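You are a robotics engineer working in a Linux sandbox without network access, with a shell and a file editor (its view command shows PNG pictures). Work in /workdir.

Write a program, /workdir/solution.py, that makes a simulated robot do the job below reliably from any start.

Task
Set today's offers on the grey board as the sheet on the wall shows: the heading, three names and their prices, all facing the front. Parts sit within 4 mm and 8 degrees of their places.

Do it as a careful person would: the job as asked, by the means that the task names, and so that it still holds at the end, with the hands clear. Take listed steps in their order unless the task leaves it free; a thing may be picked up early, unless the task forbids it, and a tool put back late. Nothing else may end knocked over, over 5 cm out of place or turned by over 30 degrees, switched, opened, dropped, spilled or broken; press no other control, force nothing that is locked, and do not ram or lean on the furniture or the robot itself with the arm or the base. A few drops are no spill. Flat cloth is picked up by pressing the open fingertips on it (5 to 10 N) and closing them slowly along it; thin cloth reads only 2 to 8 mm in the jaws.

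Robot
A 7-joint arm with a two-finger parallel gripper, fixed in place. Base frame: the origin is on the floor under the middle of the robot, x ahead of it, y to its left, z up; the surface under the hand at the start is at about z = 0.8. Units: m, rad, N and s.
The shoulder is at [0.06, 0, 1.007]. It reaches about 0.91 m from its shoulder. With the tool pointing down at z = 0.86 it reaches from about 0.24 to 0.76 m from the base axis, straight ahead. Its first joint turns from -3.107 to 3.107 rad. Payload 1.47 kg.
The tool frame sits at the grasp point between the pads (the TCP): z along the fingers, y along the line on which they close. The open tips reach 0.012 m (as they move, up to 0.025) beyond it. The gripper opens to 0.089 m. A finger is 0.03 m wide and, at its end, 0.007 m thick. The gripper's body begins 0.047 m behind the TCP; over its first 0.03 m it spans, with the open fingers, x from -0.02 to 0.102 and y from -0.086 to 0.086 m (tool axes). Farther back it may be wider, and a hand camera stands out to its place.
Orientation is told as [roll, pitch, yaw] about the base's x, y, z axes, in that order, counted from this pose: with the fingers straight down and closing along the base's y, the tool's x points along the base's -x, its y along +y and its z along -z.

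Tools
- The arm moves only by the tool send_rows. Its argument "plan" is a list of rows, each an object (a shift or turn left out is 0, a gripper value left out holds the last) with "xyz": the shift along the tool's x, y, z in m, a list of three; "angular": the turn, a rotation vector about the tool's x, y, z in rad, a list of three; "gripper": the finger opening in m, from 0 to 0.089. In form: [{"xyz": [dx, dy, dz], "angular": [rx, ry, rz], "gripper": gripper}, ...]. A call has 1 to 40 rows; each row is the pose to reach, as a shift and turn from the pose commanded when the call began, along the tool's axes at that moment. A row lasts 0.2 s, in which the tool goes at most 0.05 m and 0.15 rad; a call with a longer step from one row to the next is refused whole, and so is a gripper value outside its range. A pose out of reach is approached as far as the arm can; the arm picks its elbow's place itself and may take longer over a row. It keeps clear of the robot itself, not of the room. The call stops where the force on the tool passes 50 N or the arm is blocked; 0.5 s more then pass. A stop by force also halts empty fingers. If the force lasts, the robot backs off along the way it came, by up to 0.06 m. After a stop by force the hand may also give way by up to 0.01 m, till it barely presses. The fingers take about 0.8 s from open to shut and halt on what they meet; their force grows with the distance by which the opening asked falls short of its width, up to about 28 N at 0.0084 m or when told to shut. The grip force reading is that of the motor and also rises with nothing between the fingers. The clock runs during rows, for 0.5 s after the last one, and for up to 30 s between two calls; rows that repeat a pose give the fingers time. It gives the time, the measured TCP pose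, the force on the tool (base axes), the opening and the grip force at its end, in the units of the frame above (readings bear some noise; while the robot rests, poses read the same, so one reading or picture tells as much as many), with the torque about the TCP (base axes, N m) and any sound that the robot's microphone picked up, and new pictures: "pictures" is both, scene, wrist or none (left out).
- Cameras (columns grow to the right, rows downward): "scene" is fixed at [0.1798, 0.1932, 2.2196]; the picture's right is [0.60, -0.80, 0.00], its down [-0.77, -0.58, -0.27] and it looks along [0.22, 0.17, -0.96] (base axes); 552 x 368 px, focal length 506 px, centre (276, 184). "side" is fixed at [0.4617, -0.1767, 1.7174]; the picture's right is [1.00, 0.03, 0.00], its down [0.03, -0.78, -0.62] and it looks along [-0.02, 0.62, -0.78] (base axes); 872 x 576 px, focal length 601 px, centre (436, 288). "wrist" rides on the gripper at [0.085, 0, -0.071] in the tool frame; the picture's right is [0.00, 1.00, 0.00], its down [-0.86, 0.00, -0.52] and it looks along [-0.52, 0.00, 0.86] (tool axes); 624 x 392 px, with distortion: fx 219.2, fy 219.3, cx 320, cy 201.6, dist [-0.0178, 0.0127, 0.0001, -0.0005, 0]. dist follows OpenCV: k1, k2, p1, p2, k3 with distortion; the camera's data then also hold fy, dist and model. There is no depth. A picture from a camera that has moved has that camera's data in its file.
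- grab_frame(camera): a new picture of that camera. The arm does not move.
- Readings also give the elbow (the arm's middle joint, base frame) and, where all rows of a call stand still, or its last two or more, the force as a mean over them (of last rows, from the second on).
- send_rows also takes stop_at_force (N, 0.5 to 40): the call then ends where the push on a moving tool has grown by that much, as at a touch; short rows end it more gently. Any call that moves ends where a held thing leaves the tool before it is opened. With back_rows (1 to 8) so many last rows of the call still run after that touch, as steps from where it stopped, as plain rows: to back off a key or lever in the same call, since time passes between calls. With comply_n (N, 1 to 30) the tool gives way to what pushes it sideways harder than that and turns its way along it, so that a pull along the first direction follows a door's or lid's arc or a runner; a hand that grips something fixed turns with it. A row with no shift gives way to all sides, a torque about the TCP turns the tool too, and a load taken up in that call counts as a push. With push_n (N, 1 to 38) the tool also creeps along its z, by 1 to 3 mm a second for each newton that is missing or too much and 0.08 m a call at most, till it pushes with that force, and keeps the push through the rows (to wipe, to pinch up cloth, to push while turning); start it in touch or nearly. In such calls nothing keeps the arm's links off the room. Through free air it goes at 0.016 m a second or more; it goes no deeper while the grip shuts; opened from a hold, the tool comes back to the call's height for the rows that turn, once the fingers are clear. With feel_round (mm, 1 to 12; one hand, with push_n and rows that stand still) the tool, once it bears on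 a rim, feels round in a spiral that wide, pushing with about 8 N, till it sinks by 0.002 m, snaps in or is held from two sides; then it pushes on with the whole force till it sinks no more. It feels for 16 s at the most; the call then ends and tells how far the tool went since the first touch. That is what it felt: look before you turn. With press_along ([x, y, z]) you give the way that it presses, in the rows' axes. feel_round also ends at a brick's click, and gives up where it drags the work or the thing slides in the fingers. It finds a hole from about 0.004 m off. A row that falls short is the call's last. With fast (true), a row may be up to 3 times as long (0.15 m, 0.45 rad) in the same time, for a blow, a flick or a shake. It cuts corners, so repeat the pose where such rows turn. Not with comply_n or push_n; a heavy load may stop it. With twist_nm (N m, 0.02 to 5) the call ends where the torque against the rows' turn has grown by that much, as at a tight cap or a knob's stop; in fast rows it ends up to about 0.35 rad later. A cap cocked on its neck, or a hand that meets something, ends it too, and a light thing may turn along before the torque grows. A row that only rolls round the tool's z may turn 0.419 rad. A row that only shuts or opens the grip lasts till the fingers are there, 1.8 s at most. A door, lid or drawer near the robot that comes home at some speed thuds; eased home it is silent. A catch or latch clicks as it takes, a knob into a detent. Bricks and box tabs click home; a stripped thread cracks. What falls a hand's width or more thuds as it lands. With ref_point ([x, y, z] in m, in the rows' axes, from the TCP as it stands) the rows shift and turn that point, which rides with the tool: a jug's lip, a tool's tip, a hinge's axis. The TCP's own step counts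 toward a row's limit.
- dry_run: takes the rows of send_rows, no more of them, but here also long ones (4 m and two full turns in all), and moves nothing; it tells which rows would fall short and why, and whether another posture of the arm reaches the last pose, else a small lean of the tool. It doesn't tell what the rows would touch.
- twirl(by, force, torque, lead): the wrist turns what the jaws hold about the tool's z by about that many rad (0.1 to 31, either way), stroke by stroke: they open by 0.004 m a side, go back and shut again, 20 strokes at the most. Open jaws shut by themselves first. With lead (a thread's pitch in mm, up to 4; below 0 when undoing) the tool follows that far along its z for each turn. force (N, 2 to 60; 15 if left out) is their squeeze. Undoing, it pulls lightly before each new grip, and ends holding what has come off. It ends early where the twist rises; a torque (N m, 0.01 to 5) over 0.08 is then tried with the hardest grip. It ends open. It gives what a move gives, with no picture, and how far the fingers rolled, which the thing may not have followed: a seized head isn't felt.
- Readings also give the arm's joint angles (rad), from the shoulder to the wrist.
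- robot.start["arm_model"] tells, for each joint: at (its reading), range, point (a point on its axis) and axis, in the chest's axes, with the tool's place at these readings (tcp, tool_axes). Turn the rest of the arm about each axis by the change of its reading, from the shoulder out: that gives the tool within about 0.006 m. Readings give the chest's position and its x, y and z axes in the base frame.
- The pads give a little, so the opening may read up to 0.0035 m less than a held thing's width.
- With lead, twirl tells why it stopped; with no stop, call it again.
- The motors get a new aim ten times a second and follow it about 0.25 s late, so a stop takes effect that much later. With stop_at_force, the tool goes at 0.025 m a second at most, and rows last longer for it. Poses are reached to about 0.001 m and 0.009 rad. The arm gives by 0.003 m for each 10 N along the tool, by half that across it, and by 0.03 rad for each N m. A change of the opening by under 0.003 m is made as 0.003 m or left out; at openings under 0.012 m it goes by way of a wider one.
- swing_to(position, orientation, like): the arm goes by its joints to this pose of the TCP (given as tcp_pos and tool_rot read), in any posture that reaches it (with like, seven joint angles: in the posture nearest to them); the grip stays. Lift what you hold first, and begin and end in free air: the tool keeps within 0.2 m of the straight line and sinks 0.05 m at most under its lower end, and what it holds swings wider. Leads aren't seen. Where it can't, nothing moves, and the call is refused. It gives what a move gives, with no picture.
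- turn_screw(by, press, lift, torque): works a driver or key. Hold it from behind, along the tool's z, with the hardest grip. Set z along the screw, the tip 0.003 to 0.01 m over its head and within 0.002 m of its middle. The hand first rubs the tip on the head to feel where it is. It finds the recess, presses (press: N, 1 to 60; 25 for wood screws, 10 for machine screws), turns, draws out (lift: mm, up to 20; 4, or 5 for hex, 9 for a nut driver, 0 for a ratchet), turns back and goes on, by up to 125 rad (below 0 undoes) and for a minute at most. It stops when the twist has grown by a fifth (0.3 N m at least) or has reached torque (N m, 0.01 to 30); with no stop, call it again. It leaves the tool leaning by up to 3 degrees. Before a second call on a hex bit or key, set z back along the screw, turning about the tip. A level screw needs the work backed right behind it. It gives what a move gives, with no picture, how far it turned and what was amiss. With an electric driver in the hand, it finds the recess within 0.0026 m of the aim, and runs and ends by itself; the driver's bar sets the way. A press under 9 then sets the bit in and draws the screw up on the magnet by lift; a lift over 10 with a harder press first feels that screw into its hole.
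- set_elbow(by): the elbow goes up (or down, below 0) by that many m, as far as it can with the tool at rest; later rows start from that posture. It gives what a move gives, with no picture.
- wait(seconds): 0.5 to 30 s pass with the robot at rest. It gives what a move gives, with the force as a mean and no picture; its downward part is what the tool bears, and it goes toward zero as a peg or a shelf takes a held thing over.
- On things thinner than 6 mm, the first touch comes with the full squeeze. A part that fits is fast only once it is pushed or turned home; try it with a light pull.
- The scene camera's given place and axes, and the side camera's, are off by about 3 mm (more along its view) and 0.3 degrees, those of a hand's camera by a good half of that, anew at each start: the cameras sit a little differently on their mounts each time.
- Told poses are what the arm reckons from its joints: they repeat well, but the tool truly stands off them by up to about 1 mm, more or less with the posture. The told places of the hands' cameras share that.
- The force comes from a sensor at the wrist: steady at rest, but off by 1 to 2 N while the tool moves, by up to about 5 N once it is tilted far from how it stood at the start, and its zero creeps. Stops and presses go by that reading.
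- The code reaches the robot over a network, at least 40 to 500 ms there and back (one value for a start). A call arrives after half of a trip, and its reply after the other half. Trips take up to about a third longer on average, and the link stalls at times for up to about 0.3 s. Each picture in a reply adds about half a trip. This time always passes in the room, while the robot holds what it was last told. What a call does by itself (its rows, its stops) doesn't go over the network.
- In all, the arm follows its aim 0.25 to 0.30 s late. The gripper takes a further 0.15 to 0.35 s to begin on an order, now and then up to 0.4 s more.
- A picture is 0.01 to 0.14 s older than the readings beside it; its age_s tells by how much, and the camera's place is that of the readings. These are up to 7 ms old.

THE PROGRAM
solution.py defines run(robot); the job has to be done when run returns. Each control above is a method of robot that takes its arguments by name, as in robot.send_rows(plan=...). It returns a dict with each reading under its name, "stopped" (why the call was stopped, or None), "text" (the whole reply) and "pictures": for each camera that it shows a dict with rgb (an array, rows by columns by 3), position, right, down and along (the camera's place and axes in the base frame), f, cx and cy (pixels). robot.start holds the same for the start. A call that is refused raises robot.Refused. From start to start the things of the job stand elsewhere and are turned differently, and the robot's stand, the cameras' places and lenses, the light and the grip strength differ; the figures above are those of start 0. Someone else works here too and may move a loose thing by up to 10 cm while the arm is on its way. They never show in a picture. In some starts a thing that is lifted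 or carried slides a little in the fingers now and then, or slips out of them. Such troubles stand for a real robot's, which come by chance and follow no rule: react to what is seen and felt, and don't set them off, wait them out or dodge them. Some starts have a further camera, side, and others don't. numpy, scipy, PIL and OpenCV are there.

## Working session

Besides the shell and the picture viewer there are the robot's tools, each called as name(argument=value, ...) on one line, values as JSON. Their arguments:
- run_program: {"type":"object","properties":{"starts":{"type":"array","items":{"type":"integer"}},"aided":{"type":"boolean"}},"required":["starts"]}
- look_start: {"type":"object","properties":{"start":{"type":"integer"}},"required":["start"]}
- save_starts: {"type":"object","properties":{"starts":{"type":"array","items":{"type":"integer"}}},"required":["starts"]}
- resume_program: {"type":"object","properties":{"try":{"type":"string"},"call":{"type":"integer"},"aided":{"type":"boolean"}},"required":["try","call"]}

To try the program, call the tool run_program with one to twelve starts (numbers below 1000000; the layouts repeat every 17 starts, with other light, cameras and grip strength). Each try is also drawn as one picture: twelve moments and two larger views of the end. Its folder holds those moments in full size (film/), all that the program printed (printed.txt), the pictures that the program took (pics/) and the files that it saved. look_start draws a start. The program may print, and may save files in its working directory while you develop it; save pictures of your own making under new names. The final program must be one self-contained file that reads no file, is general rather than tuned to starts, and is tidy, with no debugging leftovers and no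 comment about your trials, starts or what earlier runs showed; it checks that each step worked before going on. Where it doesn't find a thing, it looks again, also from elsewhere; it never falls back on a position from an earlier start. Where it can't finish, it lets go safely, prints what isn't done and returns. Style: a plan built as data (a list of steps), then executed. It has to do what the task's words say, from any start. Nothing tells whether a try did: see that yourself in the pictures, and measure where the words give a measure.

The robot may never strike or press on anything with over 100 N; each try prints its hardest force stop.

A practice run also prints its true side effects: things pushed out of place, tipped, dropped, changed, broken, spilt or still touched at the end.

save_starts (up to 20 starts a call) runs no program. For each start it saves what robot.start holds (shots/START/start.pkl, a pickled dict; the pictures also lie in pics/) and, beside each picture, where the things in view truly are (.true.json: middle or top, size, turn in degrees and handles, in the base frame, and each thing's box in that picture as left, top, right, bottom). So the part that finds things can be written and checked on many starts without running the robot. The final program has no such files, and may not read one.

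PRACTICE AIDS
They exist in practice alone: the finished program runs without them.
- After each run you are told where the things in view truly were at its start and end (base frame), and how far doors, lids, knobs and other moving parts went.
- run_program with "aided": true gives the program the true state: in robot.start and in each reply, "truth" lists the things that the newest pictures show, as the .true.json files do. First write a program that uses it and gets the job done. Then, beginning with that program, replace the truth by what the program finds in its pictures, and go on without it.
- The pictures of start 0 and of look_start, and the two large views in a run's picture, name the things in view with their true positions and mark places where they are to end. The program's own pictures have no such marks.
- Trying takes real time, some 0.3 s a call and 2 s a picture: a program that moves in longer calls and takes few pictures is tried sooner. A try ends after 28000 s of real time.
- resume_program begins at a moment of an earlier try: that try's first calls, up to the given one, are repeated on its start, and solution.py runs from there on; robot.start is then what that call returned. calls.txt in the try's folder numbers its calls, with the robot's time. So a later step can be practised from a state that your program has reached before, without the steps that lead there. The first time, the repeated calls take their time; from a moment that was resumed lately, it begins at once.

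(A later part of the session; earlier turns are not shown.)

```bash
cd /workdir && ls && cat build.sh && wc -l src/* && cat src/p10_base.py src/p20_racks.py
```

```text
build.sh
cam.py
common.py
crops.py
cs.py
dev.py
dev_cases.py
dev_collect.py
dev_drop.py
dev_tail.py
drops.py
dropset.py
ed.py
mkcases.py
mont.py
pic.py
pics
recase.py
replay.py
runs
shots
showdrop.py
showlog.py
slides.py
solution.py
src
start0
summ.py
t1.py
t10.py
t11.py
t12.py
t13.py
t14.py
t2.py
t3.py
t4.py
t5.py
t6.py
t7.py
t8.py
t9.py
tc.py
tchain.py
tclue.py
tface.py
tj.py
tloc.py
tmp
tnull.py
told.py
tplan.py
tstuck.py
if [ "$1" = drop ]; then cat src/p[0-9]*.py dev_tail.py dev_drop.py dev_collect.py dev_cases.py > solution.py; else cat src/p[0-9]*.py dev_tail.py dev_cases.py > solution.py; fi
python3 -m pyflakes solution.py 2>/dev/null; python3 -c "import solution"
  205 src/p10_base.py
  189 src/p20_racks.py
   98 src/p25_read.py
  193 src/p30_arm.py
   78 src/p35_grip.py
  242 src/p40_loose.py
  139 src/p45_regrasp.py
  556 src/p50_job.py
   36 src/x_survey.py
 1736 total
"""Sets the day's offers on the stepped grey board as the sheet on the wall shows them.

The hand camera surveys the board, the sheet and the two holders. Every field of the sheet is
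paired with the part that looks the same, the pairs become a list of steps, and the steps are run.
Units: m, rad, N.
"""
import copy
from dataclasses import dataclass, field, replace
from itertools import islice, product

import cv2
import numpy as np
from scipy.ndimage import binary_fill_holes, gaussian_filter1d, minimum_filter1d
from scipy.optimize import least_squares, linear_sum_assignment
from scipy.spatial.transform import Rotation

UP = np.array([0.0, 0.0, 1.0])

# The things of the job. A rack's frame: x to the right as seen from the front, y to the back,
# z up from the counter. A slot is (x, y, height of its rim, length of the part that it takes).
COUNTER_Z, COUNTER_FRONT, COUNTER_SIDE, DOOR_EDGE = 0.8, -0.235, 0.4, 0.021
HEIGHT, THICK, EDGE_RADIUS = 0.048, 0.008, 0.0008
HEADING, NAME, TILE = 0.16, 0.11, 0.03
SLOT_DEPTH, SLOT_PLAY = 0.012, 0.0012
BOARD_SLOTS = ([(0.0, 0.0825, 0.102, HEADING)]
               + [(-0.056, 0.0275 - 0.055 * row, 0.076 - 0.026 * row, NAME) for row in range(3)]
               + [(0.022 + 0.035 * col, 0.0275 - 0.055 * row, 0.076 - 0.026 * row, TILE)
                  for row in range(3) for col in range(3)])
BOARD_BLOCKS = [((-0.12, -0.0955 + 0.055 * k, 0.0), (0.12, 0.0955, 0.024 + 0.026 * k)) for k in range(4)]
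PLATE_BLOCKS = [((-0.095, -0.125, 0.0), (0.095, 0.125, 0.018))]
TILE_BLOCKS = [((-0.1, -0.125, 0.0), (0.1, 0.125, 0.018))]
PLATE_SLOTS = [(0.0, 0.052 * (k - 2), 0.018, HEADING if k == 4 else NAME) for k in range(5)]
TILE_SLOTS = [(0.064 * (col - 1), 0.066 * (row - 1.5), 0.018, TILE)
              for row in range(4) for col in range(3)]
FREE_SPOTS = [(x, y) for y in (-0.165, -0.185) for x in (0.0, -0.04, 0.04, -0.08, 0.08)]

# The arm and its hand.
TOOL_DOWN = np.diag([-1.0, 1.0, -1.0])
ARM_LENGTH, WRIST_OFFSET, TOOL_LENGTH = 0.6487, 0.076, 0.247
SHOULDER = np.array([0.06, 0.0, 1.007])
WRIST_RANGE = 2.8
WIDE_OPEN, AJAR = 0.089, 0.024
WALL_ROOM = 0.068
SAFE_Z = 0.99
GRIP_HEIGHT = HEIGHT + 0.002
MOST_LEAN = np.radians(56)


class Trouble(Exception):
    """A step did not work."""


class Dropped(Trouble):
    """The part has left the fingers."""


def turn(axes, *angles):
    return Rotation.from_euler(axes, angles[0] if len(angles) == 1 else angles).as_matrix()


def wrap(angle):
    return (angle + np.pi) % (2 * np.pi) - np.pi


def unit(vectors):
    return vectors / np.maximum(np.linalg.norm(vectors, axis=-1, keepdims=True), 1e-12)


# ---------------------------------------------------------------- pictures

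class View:
    """A picture with its camera. 'hand' is the tool's pose and opening for the hand camera."""

    def __init__(self, picture, hand=None):
        rgb = np.asarray(picture["rgb"], np.float32) / 255 + 1e-3
        top, low = rgb.max(2), rgb.min(2)
        grey = (low > 0.7 * top) & (top >= np.percentile(top, 60)) & (top < 0.98)
        white = np.median(rgb[grey], 0) if grey.sum() > 500 else np.full(3, 0.6)
        self.rgb = (rgb / white).astype(np.float32)
        self.pos = np.array(picture["position"], float)
        self.axes = Rotation.from_matrix([picture["right"], picture["down"], picture["along"]]).as_matrix()
        self.focal = np.array([picture["f"], picture.get("fy") or picture["f"]], float)
        self.centre = np.array([picture["cx"], picture["cy"]], float)
        self.dist = np.zeros(5) if picture.get("dist") is None else np.array(picture["dist"], float)
        self.hand = hand

    def shifted(self, error):
        """The same picture from a camera that is off by 'error' (shift and turn in its own axes)."""
        view = copy.copy(self)
        view.pos = self.pos + error[:3] @ self.axes
        view.axes = Rotation.from_rotvec(error[3:]).as_matrix() @ self.axes
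        return view

    def within(self, origin, axes):
        """The same view, told in another frame."""
        if self.hand is not None:
            self.hand_mask()
        view = copy.copy(self)
        view.pos, view.axes = (self.pos - origin) @ axes, self.axes @ axes
        return view

    def project(self, points):
        local = (points - self.pos) @ self.axes.T
        x, y = np.moveaxis(np.clip(local[..., :2] / np.maximum(local[..., 2:], 1e-6), -3, 3), -1, 0)
        k1, k2, p1, p2, k3 = self.dist
        r2 = x * x + y * y
        gain = 1 + r2 * (k1 + r2 * (k2 + r2 * k3))
        bent = np.stack([x * gain + 2 * p1 * x * y + p2 * (r2 + 2 * x * x),
                         y * gain + 2 * p2 * x * y + p1 * (r2 + 2 * y * y)], -1)
        return bent * self.focal + self.centre

    def shows(self, points, margin=3):
        """Which points lie in the picture and are not behind the hand."""
        pixels = self.project(points)
        size = np.array(self.rgb.shape[1::-1])
        seen = ((pixels >= margin) & (pixels <= size - 1 - margin)).all(-1)
        seen &= (points - self.pos) @ self.axes[2] > 0.01
        if self.hand is not None:
            at = np.clip(np.round(pixels).astype(int), 0, size - 1)
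            seen &= ~self.hand_mask()[at[..., 1], at[..., 0]]
        return seen

    def hand_mask(self):
        if not hasattr(self, "_hand_mask"):
            tcp, axes, opening = self.hand
            tip = 0.026 - 0.013 * max(0.0, (opening - 0.03) / 0.06) ** 2
            inner = opening / 2 - 0.001
            links = [((inner, inner + 0.011), (tip - 0.025, tip + 0.002)),
                     ((inner, inner + 0.02), (tip - 0.055, tip - 0.016)),
                     ((0.0, 0.06), (-0.062, -0.046)),
                     ((inner - 0.004, inner + 0.042), (-0.062, tip - 0.055)),
                     ((inner, 0.058 + 0.4 * opening), (-0.062, tip - 0.062))]
            mask = np.zeros(self.rgb.shape[:2], np.uint8)
            for side in (-1, 1):
                for ys, zs in links:
                    corners = np.array([(x, side * y, z) for x in (-0.018, 0.018) for y in ys for z in zs])
                    hull = cv2.convexHull(np.round(self.project(tcp + corners @ axes.T)).astype(np.int32))
                    cv2.fillConvexPoly(mask, hull, 1)
            self._hand_mask = mask > 0
        return self._hand_mask

    def sample(self, points):
        """The colours at a grid of points."""
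        pixels = self.project(points).astype(np.float32)
        return cv2.remap(self.rgb, pixels[..., 0], pixels[..., 1], cv2.INTER_LINEAR,
                         borderMode=cv2.BORDER_REPLICATE)


def grid(centre, x_axis, y_axis, width, height, step):
    """Points on a plane, as rows (from +y down to -y) by columns, with 'centre' in the middle."""
    nx, ny = int(round(width / step / 2)), int(round(height / step / 2))
    xs, ys = np.arange(-nx, nx + 1) * step, np.arange(ny, -ny - 1, -1) * step
    return centre + xs[None, :, None] * x_axis + ys[:, None, None] * y_axis


def chroma(rgb):
    return (rgb.max(-1) - rgb.min(-1)) / (rgb.max(-1) + 0.03)


def is_wood(rgb):
    red, green, blue = np.moveaxis(rgb, -1, 0)
    return (blue < 0.72 * red) & (blue > 0.2 * red) & (green > 0.55 * red) & (green < 0.88 * red)


def best_match(layers, yaws, points):
    """The best place and turn of a pattern. layers: (map, function of local x, y giving weights)."""
    step = np.linalg.norm(points[0, 1] - points[0, 0])
    x_axis, y_axis = unit(points[0, 1] - points[0, 0]), unit(points[0, 0] - points[1, 0])
    offsets = grid(np.zeros(3), x_axis, y_axis, 0.36, 0.36, step)
    best = (-np.inf, None, None)
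    for yaw in yaws:
        x, y, _ = np.moveaxis(offsets @ turn("z", yaw), -1, 0)
        score = sum(cv2.filter2D(image, -1, weights(x, y).astype(np.float32), borderType=cv2.BORDER_CONSTANT)
                    for image, weights in layers)
        at = np.unravel_index(score.argmax(), score.shape)
        if score[at] > best[0]:
            best = (float(score[at]), points[at], yaw)
    return best


def spot_board(views):
    """The score (1 is perfect), rough place and turn of the board, from its pattern of dark slots."""
    step = 0.003
    points = grid(np.array([0.35, 0.0, COUNTER_Z]), np.eye(3)[0], np.eye(3)[1], 1.1, 1.7, step)
    area = sum(slot[3] for slot in BOARD_SLOTS) * 0.006 / step ** 2
    layers = []
    for rim in sorted({slot[2] for slot in BOARD_SLOTS}):
        darkness, count = np.zeros((2,) + points.shape[:2], np.float32)
        for view in views:
            rgb = view.sample(points + rim * UP)
            light = np.log(rgb.mean(2) + 0.03)
            groove = cv2.morphologyEx(light, cv2.MORPH_BLACKHAT, np.ones((5, 5), np.uint8))
            seen = view.shows(points + rim * UP)
            darkness += np.clip(groove / 0.5, 0, 1) * seen * (cv2.blur(chroma(rgb), (7, 7)) < 0.25)
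            count += seen
        slots = [slot for slot in BOARD_SLOTS if slot[2] == rim]

        def weights(x, y, slots=slots):
            off = np.abs(y - slots[0][1])
            along = np.any([np.abs(x - slot[0]) < slot[3] / 2 for slot in slots], 0)
            beside = (off > 0.008) & (off < 0.014) & (np.abs(x) < 0.12)
            return ((off < 0.003) * np.where(along, 1.0, -0.5 * (np.abs(x) < 0.12)) - 0.4 * beside) / area
        layers.append((darkness / np.maximum(count, 1), weights))
    coarse = best_match(layers, np.radians(np.arange(-180, 1, 3)), points)
    return best_match(layers, coarse[2] + np.radians([-2, -1, 0, 1, 2]), points)


# ---------------------------------------------------------------- racks and their edges

def outline(low, high, eye, radius=0.0, spacing=0.006):
    """Points on the contour of a box seen from 'eye', with the edge's direction and outward normal."""
    low, high = np.array(low, float), np.array(high, float)
    found = []
    for axis in range(3):
        a, b = (axis + 1) % 3, (axis + 2) % 3
        count = max(2, int((high[axis] - low[axis]) / spacing))
        for side_a in (-1, 1):
            for side_b in (-1, 1):
                corner, out = (low + high) / 2, np.zeros(3)
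                out[[a, b]] = side_a, side_b
                corner = corner + out * (high - low) / 2
                facing = (eye - corner) * out > 0
                if facing[a] == facing[b]:
                    continue
                along = np.eye(3)[axis]
                normal = unit(np.cross(along, corner - eye))
                normal = normal * np.sign(normal @ out)
                for t in np.linspace(-1, 1, count) * ((high[axis] - low[axis]) / 2 - 0.002):
                    found.append((corner + t * along + radius * (normal - out), along, normal))
    return np.array(found).reshape(-1, 3, 3)


def hidden(points, eye, boxes):
    """Which points lie in or behind one of the boxes."""
    way = eye - points
    way[np.abs(way) < 1e-9] = 1e-9
    result = np.zeros(len(points), bool)
    for low, high in boxes:
        t = np.stack([(np.array(low) - points) / way, (np.array(high) - points) / way])
        enter, leave = t.min(0).max(1), t.max(0).min(1)
        result |= (enter < leave) & (leave > 0) & (enter < 1)
    return result


@dataclass(eq=False)
class Rack:
    """The board or a holder: a body with slots.

    'parts' maps a slot's number to what stands in it, 'slid' is how far the robot has slid it.
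    """
    slots: list
    blocks: list
    origin: np.ndarray
    yaw: float
    parts: dict = field(default_factory=dict)
    slid: np.ndarray = field(default_factory=lambda: np.zeros(3))

    @property
    def axes(self):
        return turn("z", self.yaw)

    def world(self, local):
        return self.origin + np.asarray(local, float) @ self.axes.T

    def local(self, world):
        return (np.asarray(world, float) - self.origin) @ self.axes

    def rim(self, slot):
        return self.world(self.slots[slot][:3])

    def part_box(self, slot):
        x, y, rim, length = self.slots[slot]
        half = np.array([length / 2, THICK / 2, 0])
        return np.array([x, y, rim]) - half, np.array([x, y, rim + HEIGHT - SLOT_DEPTH]) + half

    def boxes(self, grow=0.0):
        return ([(np.add(low, 2e-4), np.subtract(high, 2e-4)) for low, high in self.blocks]
                + [(low - grow, high + grow) for low, high in map(self.part_box, self.parts)])

    def slot_rims(self, slot):
        x, y, rim, length = self.slots[slot]
        ex, ey = np.eye(3)[:2]
        found = []
        for side in (-1, 1):
            for t in np.linspace(-1, 1, int(length / 0.006)) * (length / 2 - 0.003):
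                found.append(((x + t, y + side * (THICK + SLOT_PLAY) / 2, rim), ex, side * ey))
            for t in (-0.002, 0.0, 0.002):
                found.append(((x + side * (length + SLOT_PLAY) / 2, y + t, rim), ey, side * ex))
        return np.array(found)

    def edges(self, view, with_parts, spacing):
        """The edges that the view shows, in the rack's frame, and which of them are slot rims."""
        eye = self.local(view.pos)
        rims = [self.slot_rims(slot) for slot in range(len(self.slots)) if slot not in self.parts]
        body = np.concatenate([outline(*block, eye, spacing=spacing) for block in self.blocks])
        body = body[~hidden(body[:, 0] + 0.001 * body[:, 2], 2 * body[:, 0] - eye, self.boxes())]
        edges = np.concatenate(rims + [body])
        is_rim = np.arange(len(edges)) < len(edges) - len(body)
        keep = ~hidden(edges[:, 0], eye, self.boxes(grow=0.003))
        edges, is_rim = edges[keep], is_rim[keep]
        for slot in self.parts if with_parts else ():
            low, high = self.part_box(slot)
            part = outline(low, high, eye, EDGE_RADIUS, 0.01)
            others = [self.part_box(other) for other in self.parts if other != slot]
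            part = part[(part[:, 0, 2] > low[2] + 0.005) & ~hidden(part[:, 0], eye, others)]
            edges, is_rim = np.concatenate([edges, part]), np.append(is_rim, np.zeros(len(part), bool))
        keep = view.shows(self.world(edges[:, 0]))
        return edges[keep], is_rim[keep]


def find_edges(view, edges, dark_inside, reach):
    """For each expected edge point: the pixel of the best edge across it, its normal, and if it is clear."""
    pixels = view.project(edges[:, 0])
    tangent = unit(view.project(edges[:, 0] + 1e-4 * edges[:, 1]) - pixels)
    normal = tangent[:, ::-1] * [-1, 1]
    normal *= np.sign(((view.project(edges[:, 0] + 1e-4 * edges[:, 2]) - pixels) * normal).sum(1))[:, None]
    steps = np.arange(-reach - 2, reach + 2.01, 0.25)
    profile = 0
    for aside in (-1, 0, 1):
        line = ((pixels + aside * tangent)[:, None] + steps[:, None] * normal[:, None]).astype(np.float32)
        profile = profile + cv2.remap(view.rgb, line[..., 0], line[..., 1], cv2.INTER_CUBIC,
                                      borderMode=cv2.BORDER_REPLICATE).clip(0) ** 2.2 / 3
    slope = 4 * gaussian_filter1d(profile, 2, axis=1, order=1)
    strength = np.where(dark_inside[:, None], slope.mean(2), np.sqrt((slope ** 2).mean(2)))
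    contrast = strength / (gaussian_filter1d(profile.mean(2), 6, axis=1) + 0.01)
    peak = (strength > np.roll(strength, 1, 1)) & (strength >= np.roll(strength, -1, 1)) & (np.abs(steps) <= reach)
    merit = peak * np.minimum(contrast, 0.5) * np.exp(-0.5 * (steps / reach) ** 2)
    rows, best = np.arange(len(edges)), merit.argmax(1).clip(1, len(steps) - 2)
    before, top, after = (strength[rows, best + k] for k in (-1, 0, 1))
    offset = steps[best] + 0.125 * np.clip((after - before) / np.maximum(2 * top - before - after, 1e-9), -1, 1)
    return pixels + offset[:, None] * normal, normal, merit[rows, best] > 0.08


def fit_rack(rack, views, reaches, spread, with_parts=False, camera_spread=None, cover=None, spacing=0.012, few=30):
    """Fits the rack's place (and, if asked, the camera's error) to the edges in the views.

    spread: how far x, y, z and the turn may be off. cover: which points something else hides.
    Returns the fitted rack, the camera's error and the share of the edge points (or of 'few') that agree.
    """
    scale = np.array(list(spread) + list(camera_spread or ()))
    params = np.zeros(len(scale))

    def state(params):
        change = params * scale
        moved = copy.copy(rack)
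        moved.origin, moved.yaw = rack.origin + change[:3], rack.yaw + change[3]
        return moved, [view.shifted(change[4:]) for view in views] if camera_spread else views

    def misses(params, found):
        moved, cameras = state(params)
        return [((view.project(moved.world(points)) - pixels) * normals).sum(1)
                for view, (points, pixels, normals) in zip(cameras, found)]

    share = 0.0
    for reach in reaches:
        moved, cameras = state(params)
        found, total = [], 0
        for view in cameras:
            edges, is_rim = moved.edges(view, with_parts, spacing)
            if cover is not None:
                keep = ~cover(moved.world(edges[:, 0]), view)
                edges, is_rim = edges[keep], is_rim[keep]
            if not len(edges):
                return rack, np.zeros(6), 0.0
            in_world = edges @ moved.axes.T
            in_world[:, 0] += moved.origin
            pixels, normals, clear = find_edges(view, in_world, is_rim, reach)
            found.append((edges[clear, 0], pixels[clear], normals[clear]))
            total += len(edges)

        def cost(params):
            miss = np.concatenate(misses(params, found)) / (0.2 * reach)
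            return np.concatenate([0.5 * np.sign(miss) * np.sqrt(np.log1p(miss ** 2)), params])
        params = least_squares(cost, params, max_nfev=15).x
        share = (np.abs(np.concatenate(misses(params, found))) < 1.2).sum() / max(total, few)
    return state(params)[0], (params * scale)[4:], share


def spot_holder(views, board, side):
    """The score (1 is perfect), rough place and turn of the wooden holder on one side of the board."""
    step = 0.004
    points = grid(board.world([0.3 * side, -0.06, 0.018]), *board.axes.T[:2], 0.6, 0.6, step)
    wood, count = np.zeros((2,) + points.shape[:2], np.float32)
    for view in views:
        rgb, seen = view.sample(points), view.shows(points)
        wood += seen * np.where(is_wood(rgb), 1.0, np.where(chroma(rgb) > 0.35, 0.5, 0.0))
        count += seen
    layer = np.where(count > 0, wood / np.maximum(count, 1) - 0.3, 0).astype(np.float32)

    def weights(x, y):
        outside = np.maximum(np.abs(x) - 0.0975, np.abs(y) - 0.125)
        rough = np.clip(-outside / step * 2, -1, 1) * (outside < 0.02)
        return rough / (0.7 * (rough > 0).sum() - 0.3 * rough[rough < 0].sum())
    return best_match([(layer, weights)], board.yaw + np.radians(np.arange(-45, 46, 1.5)), points)
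```

```bash
cd /workdir && cat src/p25_read.py src/p30_arm.py src/p35_grip.py
```

```text
# ---------------------------------------------------------------- reading the sheet and the parts

def blobs(mask, least_area):
    """The boxes (left, top, width, height) of the solid, oblong patches in a mask."""
    stats = cv2.connectedComponentsWithStats(binary_fill_holes(mask).astype(np.uint8), connectivity=4)[2]
    return [box[:4] for box in stats[1:] if box[4] > max(least_area, 0.75 * box[2] * box[3])]


def wall_points(board, back, step):
    return grid(board.world([0, back, 0.4]), board.axes[:, 0], UP, 0.9, 0.5, step)


def wall_distance(views, board):
    """How far the sheet hangs behind the board's middle: where two views of it agree."""
    def disagreement(back):
        points = wall_points(board, back, 0.004)
        one, other = (view.sample(points) for view in views)
        coloured = np.maximum(chroma(one), chroma(other)) > 0.35
        coloured &= views[0].shows(points) & views[1].shows(points)
        return np.abs(one - other)[coloured].mean() if coloured.sum() > 300 else np.inf
    rough = min(np.arange(0.1, 0.4, 0.008), key=disagreement)
    return min(rough + np.arange(-0.007, 0.0075, 0.001), key=disagreement)


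def read_sheet(views, board, back):
    """The pictures of the sheet's fields in the order of the board's slots, or None."""
    points = wall_points(board, back, 0.001)
    seen = [view.shows(points) / np.linalg.norm(points - view.pos, axis=-1) ** 4 for view in views]
    sheet = sum(view.sample(points) * weight[..., None] for view, weight in zip(views, seen))
    sheet = (sheet / np.maximum(sum(seen), 1e-9)[..., None]).astype(np.float32)
    coloured = cv2.morphologyEx((chroma(sheet) > 0.33).astype(np.uint8), cv2.MORPH_OPEN, np.ones((2, 2)))
    bars = sorted((box for box in blobs(coloured, 3000) if box[2] > 2 * box[3]), key=lambda box: box[1])
    if len(bars) != 4:
        return None
    boxes = list(bars)
    for left, top, width, height in bars[1:]:
        band = sheet[top:top + height, left + width:left + width + 4 * height].mean(2)
        for level in np.linspace(0.85, 0.55, 7) * np.percentile(band, 90):
            light = binary_fill_holes(np.pad(band > level, ((1, 1), (0, 0))))[1:-1]
            cells = sorted((box for box in blobs(light, 0.4 * height ** 2) if box[2] < height), key=lambda box: box[0])
            if len(cells) >= 3 and np.ptp([cell[2] for cell in cells[:3]]) < 0.12 * height:
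                break
        else:
            return None
        boxes += [(left + width + cell[0], top, cell[2], height) for cell in cells[:3]]
    return [sheet[top:top + height, left:left + width] for left, top, width, height in boxes]


def face_of(rack, slot, views):
    """The picture of the front of the part in a slot, from the view that shows it best, or None."""
    low, high = rack.part_box(slot)
    local = grid(np.array([(low[0] + high[0]) / 2, low[1], (low[2] + high[2]) / 2]), np.eye(3)[0], UP,
                 high[0] - low[0], high[2] - low[2], 0.0006)
    points, others = rack.world(local), [rack.part_box(other) for other in rack.parts if other != slot]

    def worth(view):
        eye = rack.local(view.pos)
        clear = view.shows(points[::4, ::4]).ravel() & ~hidden(local[::4, ::4].reshape(-1, 3), eye, others)
        corners = view.project(points[[0, 0, -1, -1], [0, -1, -1, 0]]).astype(np.float32)
        return (eye[1] < low[1]) * clear.mean() ** 6 * cv2.contourArea(corners)
    best = max(views, key=worth)
    return best.sample(points) if worth(best) > 60 else None


def lettering(picture, dark_ink):
    """A field's or a face's ground colour and its lettering, at 48 rows to its height."""
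    size = (int(round(48 * picture.shape[1] / picture.shape[0])), 48)
    picture = cv2.resize(picture, size, interpolation=cv2.INTER_AREA)[2:-2, 5:-5]
    light = np.pad(cv2.GaussianBlur(picture[..., 1], (0, 0), 0.7), 8, mode="edge")
    ink = cv2.morphologyEx(light, cv2.MORPH_BLACKHAT if dark_ink else cv2.MORPH_TOPHAT,
                           np.ones((17, 17), np.uint8))[8:-8, 8:-8]
    ground = np.median(picture[ink <= np.percentile(ink, 40)], 0)
    return ground / ground.sum(), np.pad(ink, 8)


def strokes(ink, blur):
    band = cv2.GaussianBlur(ink, (0, 0), blur) - cv2.GaussianBlur(ink, (0, 0), 5)
    return band / (np.linalg.norm(band) + 1e-9)


def likeness(wanted, face):
    """How well a part's face agrees with a field of the sheet in colour and lettering (1 is perfect)."""
    if face is None:
        return -1.0
    rows = wanted[:, 4:-4, 1].mean(1)
    dark_ink = np.median(rows[12:-12]) < np.median(rows[[3, 4, 5, -6, -5, -4]])
    (colour, pattern), (face_colour, ink) = lettering(wanted, dark_ink), lettering(face, dark_ink)
    margins = [(int(0.25 * size),) * 2 for size in pattern.shape]
    inks = [np.pad(strokes(ink, blur), margins) for blur in (1.0, 1.8, 2.6)]
    agreement = 0.0
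    for width in range(int(0.8 * pattern.shape[1]), int(1.3 * pattern.shape[1]), 2):
        size = (width, int(round(width * pattern.shape[0] / pattern.shape[1])))
        if size[0] <= inks[0].shape[1]:
            scaled = strokes(cv2.resize(pattern, size), 1.0)
            agreement = max(agreement, *(cv2.matchTemplate(each, scaled, cv2.TM_CCORR).max() for each in inks))
    return agreement - 2 * max(0.0, np.abs(colour - face_colour).sum() - 0.2)


# ---------------------------------------------------------------- the arm

@dataclass
class Pose:
    """A tool pose. At yaw 0 the hand camera looks along +x; a negative pitch raises its gaze.

    The yaw is not wrapped: it also tells which way the wrist is wound.
    """
    pos: np.ndarray
    yaw: float
    roll: float = 0.0
    pitch: float = 0.0

    @classmethod
    def of(cls, pos, axes, near_yaw):
        yaw, roll, pitch = Rotation.from_matrix(axes @ TOOL_DOWN).as_euler("ZXY")
        return cls(np.array(pos, float), near_yaw + wrap(yaw - near_yaw), roll, pitch)

    @property
    def frame(self):
        """The hand's axes with z from the fingers to the wrist."""
        return turn("ZXY", self.yaw, self.roll, self.pitch)

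    @property
    def axes(self):
        return self.frame @ TOOL_DOWN

    @property
    def angles(self):
        return np.array([self.yaw, self.roll, self.pitch])

    def plus(self, shift):
        return Pose(self.pos + shift, *self.angles)

    def level(self):
        return Pose(self.pos, self.yaw)

    def row_to(self, other):
        """The other pose as a row of a call that begins at this one."""
        return {"xyz": ((other.pos - self.pos) @ self.axes).tolist(),
                "angular": Rotation.from_matrix(self.axes.T @ other.axes).as_rotvec().tolist()}

    def at_least(self, height):
        return self.plus(max(0.0, height - self.pos[2]) * UP)

    def spare_reach(self):
        """How much farther the arm could stretch in this pose."""
        back = -self.axes[:, 2]
        span = self.pos + TOOL_LENGTH * back - SHOULDER
        along = span @ back
        return ARM_LENGTH - np.hypot(along, np.linalg.norm(span - along * back) - WRIST_OFFSET)

    def within_reach(self, spare=0.015):
        """This pose, drawn toward the robot as far as needed."""
        pose = self
        for _ in range(100):
            if pose.spare_reach() >= spare:
                break
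            pose = pose.plus(0.003 * unit((SHOULDER - pose.pos) * [1, 1, 0]))
        return pose


def wound(pos, yaw, scope=WRIST_RANGE):
    """The yaw as the wrist can take it at this place, or the nearest that it can."""
    middle = np.arctan2(pos[1], pos[0] - SHOULDER[0]) - np.pi
    return middle + np.clip(wrap(yaw - middle), -scope, scope)


def in_steps(poses, step, swing):
    """The straight lines from pose to pose, cut into steps no longer than these (m, rad)."""
    path = []
    for last, pose in zip(poses, poses[1:]):
        shift, change = pose.pos - last.pos, pose.angles - last.angles
        count = max(1, int(np.ceil(max(np.linalg.norm(shift) / step, np.abs(change).sum() / swing))))
        path += [Pose(last.pos + shift * k / count, *(last.angles + change * k / count))
                 for k in range(1, count + 1)]
    return path


class Arm:
    """Moves the tool through poses, keeps track of where it is told to be and takes pictures."""

    def __init__(self, robot):
        self.robot, self.reply = robot, robot.start
        joints = self.reply["joint angles"]
        pos = self.reply["tcp_pos"]
        self.pose = Pose(np.array(pos, float), np.arctan2(pos[1], pos[0] - SHOULDER[0]) - np.pi - joints[6])
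        self.pose = self.measured()
        self.mounts, self.camera_error, self.shut = [], np.zeros(6), False

    def measured(self):
        axes = turn("xyz", *self.reply["tool_rot"]) @ TOOL_DOWN
        return Pose.of(self.reply["tcp_pos"], axes, self.pose.yaw)

    @property
    def opening(self):
        return self.reply["opening"]

    @property
    def holding(self):
        return self.shut and self.opening > 0.003

    def view(self, camera="wrist"):
        """The picture of the last reply. The hand camera's place also gives the finest tool pose."""
        view = View(self.reply["pictures"][camera])
        if camera != "wrist":
            return view
        read = self.measured()
        if len(self.mounts) < 12:
            self.mounts.append(np.vstack([view.axes, view.pos - read.pos]) @ read.axes)
        mount = np.mean(self.mounts, 0)
        axes = Rotation.from_matrix(view.axes.T @ mount[:3]).as_matrix()
        view.hand = (view.pos - axes @ mount[3], axes, self.opening)
        return view.shifted(self.camera_error)

    def move(self, *poses, grip=None, step=0.04, guard=None, hold=0, pictures="none"):
        """Goes through the poses in straight lines. Returns False if something stopped it."""
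        path = in_steps([self.pose, *(poses or [self.pose])], step, 0.14)
        path += path[-1:] * hold
        self.shut = self.shut if grip is None else grip == 0
        while path:
            start, rows = self.pose, []
            while path and len(rows) < 40 and np.abs(path[0].angles - start.angles).sum() < 2.9:
                self.pose = path.pop(0)
                rows.append(start.row_to(self.pose) | ({} if grip is None else {"gripper": float(grip)}))
            options = {"stop_at_force": guard} if guard else {}
            try:
                self.reply = self.robot.send_rows(plan=rows, pictures="none" if path else pictures, **options)
            except self.robot.Refused as refusal:
                self.pose = start
                raise Trouble(f"a move was refused ({refusal})") from None
            if self.reply["stopped"] or np.linalg.norm(self.reply["tcp_pos"] - self.pose.pos) > 0.006 \
                    or "out of reach" in self.reply["text"]:
                self.pose = self.measured()
                return False
        return True

    def reaches(self, poses):
        """Whether the arm can get through all these poses from where it is."""
        rows = [self.pose.row_to(pose) for pose in in_steps([self.pose, *poses], 1.0, 1.5)]
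        try:
            return "fall short" not in self.robot.dry_run(plan=rows)["text"]
        except self.robot.Refused:
            return False

    @property
    def askew(self):
        """Whether the elbow or the wrist has drifted so far round that a joint may run out of travel."""
        joints = self.reply["joint angles"]
        return abs(joints[2]) > 1.2 or abs(joints[4]) > 1.5

    def straighten(self):
        """Swings the elbow back over the arm. The tool keeps its pose."""
        bearing = np.arctan2(self.pose.pos[1], self.pose.pos[0] - SHOULDER[0])
        posture = [bearing, -0.3, 0.0, 1.9, 0.0, 1.45, bearing - np.pi - self.pose.yaw]
        try:
            self.reply = self.robot.swing_to(position=self.reply["tcp_pos"], orientation=self.reply["tool_rot"],
                                             like=[float(angle) for angle in posture])
        except self.robot.Refused:
            return
        self.settle()

    def feel_round(self):
        """Presses along the tool and feels round in a small spiral till the held part sinks."""
        self.reply = self.robot.send_rows(plan=[{"xyz": [0, 0, 0]}] * 3, push_n=8, feel_round=3, pictures="none")
        self.settle()

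    def settle(self):
        """Takes the commanded pose anew from the readings."""
        self.pose = self.measured()

    def go(self, *poses, **options):
        """A move through free air."""
        if not self.move(*poses, **options):
            raise Trouble(f"the arm did not get through ({self.reply['stopped'] or 'it fell short'})")

    def look(self, *poses, pictures="wrist", **options):
        """Goes through the poses in free air, settles and returns the hand camera's view."""
        self.go(*poses, hold=2, pictures=pictures, **options)
        view = self.view()
        self.pose = Pose.of(*view.hand[:2], self.pose.yaw)
        return view

    def camera_at(self, place, yaw, pitch=0.0):
        """The pose that brings the hand camera as near to this place and gaze as the arm can."""
        mount = np.mean(self.mounts, 0)[3]
        pose = Pose(place, wound(place, yaw), 0.0, pitch)
        for _ in range(2):
            pose = Pose(place - pose.axes @ mount, pose.yaw, 0.0, pitch).within_reach()
            pose.yaw = wound(pose.pos, yaw)
        return pose


# ---------------------------------------------------------------- the part in the hand

@dataclass
class Grip:
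    """How a part sits in the hand's frame: the middle of its lower edge, its tilt and its skew.

    'reverse' tells that its front is on the hand's +y side.
    """
    offset: np.ndarray
    reverse: bool
    tilt: float = 0.0
    skew: float = 0.0

    @property
    def axes(self):
        return turn("ZY", self.skew, self.tilt)

    def pose_for(self, foot, yaw, roll=0.0):
        """The tool pose that sets the part upright with its lower edge at 'foot'."""
        pose = Pose(foot, yaw - self.skew, roll, -self.tilt)
        return pose.plus(-pose.frame @ self.offset)


def part_block(length, grow=0.0):
    return np.array([-length / 2, -THICK / 2, 0]) - grow, np.array([length / 2, THICK / 2, HEIGHT]) + grow


def corner_signs(view, eye, angles, coloured):
    """For each bearing along a held part: how much it looks like its lower, near or far upper corner."""
    rays = np.stack([np.sin(angles), 0 * angles, -np.cos(angles)], -1)
    strip = eye + 0.11 * rays[:, None] + np.linspace(-0.0012, 0.0012, 5)[:, None] * [0, 1, 0]
    profile = (view.sample(strip) ** 2.2).mean(1)
    own = np.median(profile[(angles > 0.6) & (angles < 0.68)], 0)
    trait = own - coloured * own.mean()
    amount = profile @ trait / (own @ trait + 1e-9)
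    rise = 10 * gaussian_filter1d(amount, 4, order=1)
    change = 10 * np.sqrt((gaussian_filter1d(profile, 4, axis=0, order=1) ** 2).mean(1))
    change /= gaussian_filter1d(profile.mean(1), 12) + 0.02
    if coloured:
        within = minimum_filter1d(amount, 30) > 0.4
        signs = [rise, gaussian_filter1d(change * within, 10), -rise]
    else:
        signs = [10 * gaussian_filter1d(np.sqrt(amount.clip(0)), 4, order=1), -rise, 0.5 * change]
    return [np.log1p(sign.clip(0) / 0.1) for sign in signs]


def fit_grip(view, length, grip):
    """Measures the grip anew. The camera sees the part edge-on: three of its corners tell its place."""
    view = view.within(view.hand[0], view.hand[1] @ TOOL_DOWN)
    eye, angles = view.pos * [1, 0, 1], np.arange(-0.3, 1.3, 0.001)
    signs = corner_signs(view, eye, angles, length > TILE)
    passed = np.cumsum((signs[0] - 0.5).clip(0)) / 20
    end, top = length / 2 - EDGE_RADIUS, HEIGHT - EDGE_RADIUS

    def merit(x, z, tilt):
        def bearing(along, up, side):
            across = x + along * np.cos(tilt) + up * np.sin(tilt) - eye[0]
            below = eye[2] - (z - along * np.sin(tilt) + up * np.cos(tilt))
            return np.arctan2(across, below) + side * EDGE_RADIUS / np.hypot(across, below)
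        corners = [np.minimum(bearing(-end, EDGE_RADIUS + 0.0003, -1), bearing(-end, top, -1)),
                   bearing(-end, top, 0), bearing(end, top, 1)]
        inside = np.interp(corners[0] + 0.06, angles, passed) - np.interp(corners[0] + 0.015, angles, passed)
        changes = (x - grip.offset[0]) / 0.0012, (z - grip.offset[2]) / 0.0007, (tilt - grip.tilt) / 0.012
        return (sum(np.interp(corner, angles, sign) for corner, sign in zip(corners, signs)) - inside
                - 0.2 * sum(np.log1p(change ** 2) for change in changes))

    best = np.array([grip.offset[0], grip.offset[2] - 0.004, grip.tilt])
    for spans in ((0.012, 0.014, 0.2), (0.001, 0.0015, 0.015)):
        trials = np.meshgrid(*(at + np.linspace(-span, span, 61) for at, span in zip(best, spans)))
        merits = merit(*trials)
        best = np.array([trial.flat[merits.argmax()] for trial in trials])
    grip = Grip(np.array([best[0], 0.0, best[1]]), grip.reverse, best[2])
    body = Rack([], [part_block(length)], np.zeros(3), 0.0)
    body = fit_rack(body, [view.within(grip.offset, grip.axes)], (4, 3, 2), (1e-5, 0.001, 1e-5, 0.003),
                    spacing=0.003)[0]
    return replace(grip, offset=grip.offset + body.origin, skew=body.yaw)
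```

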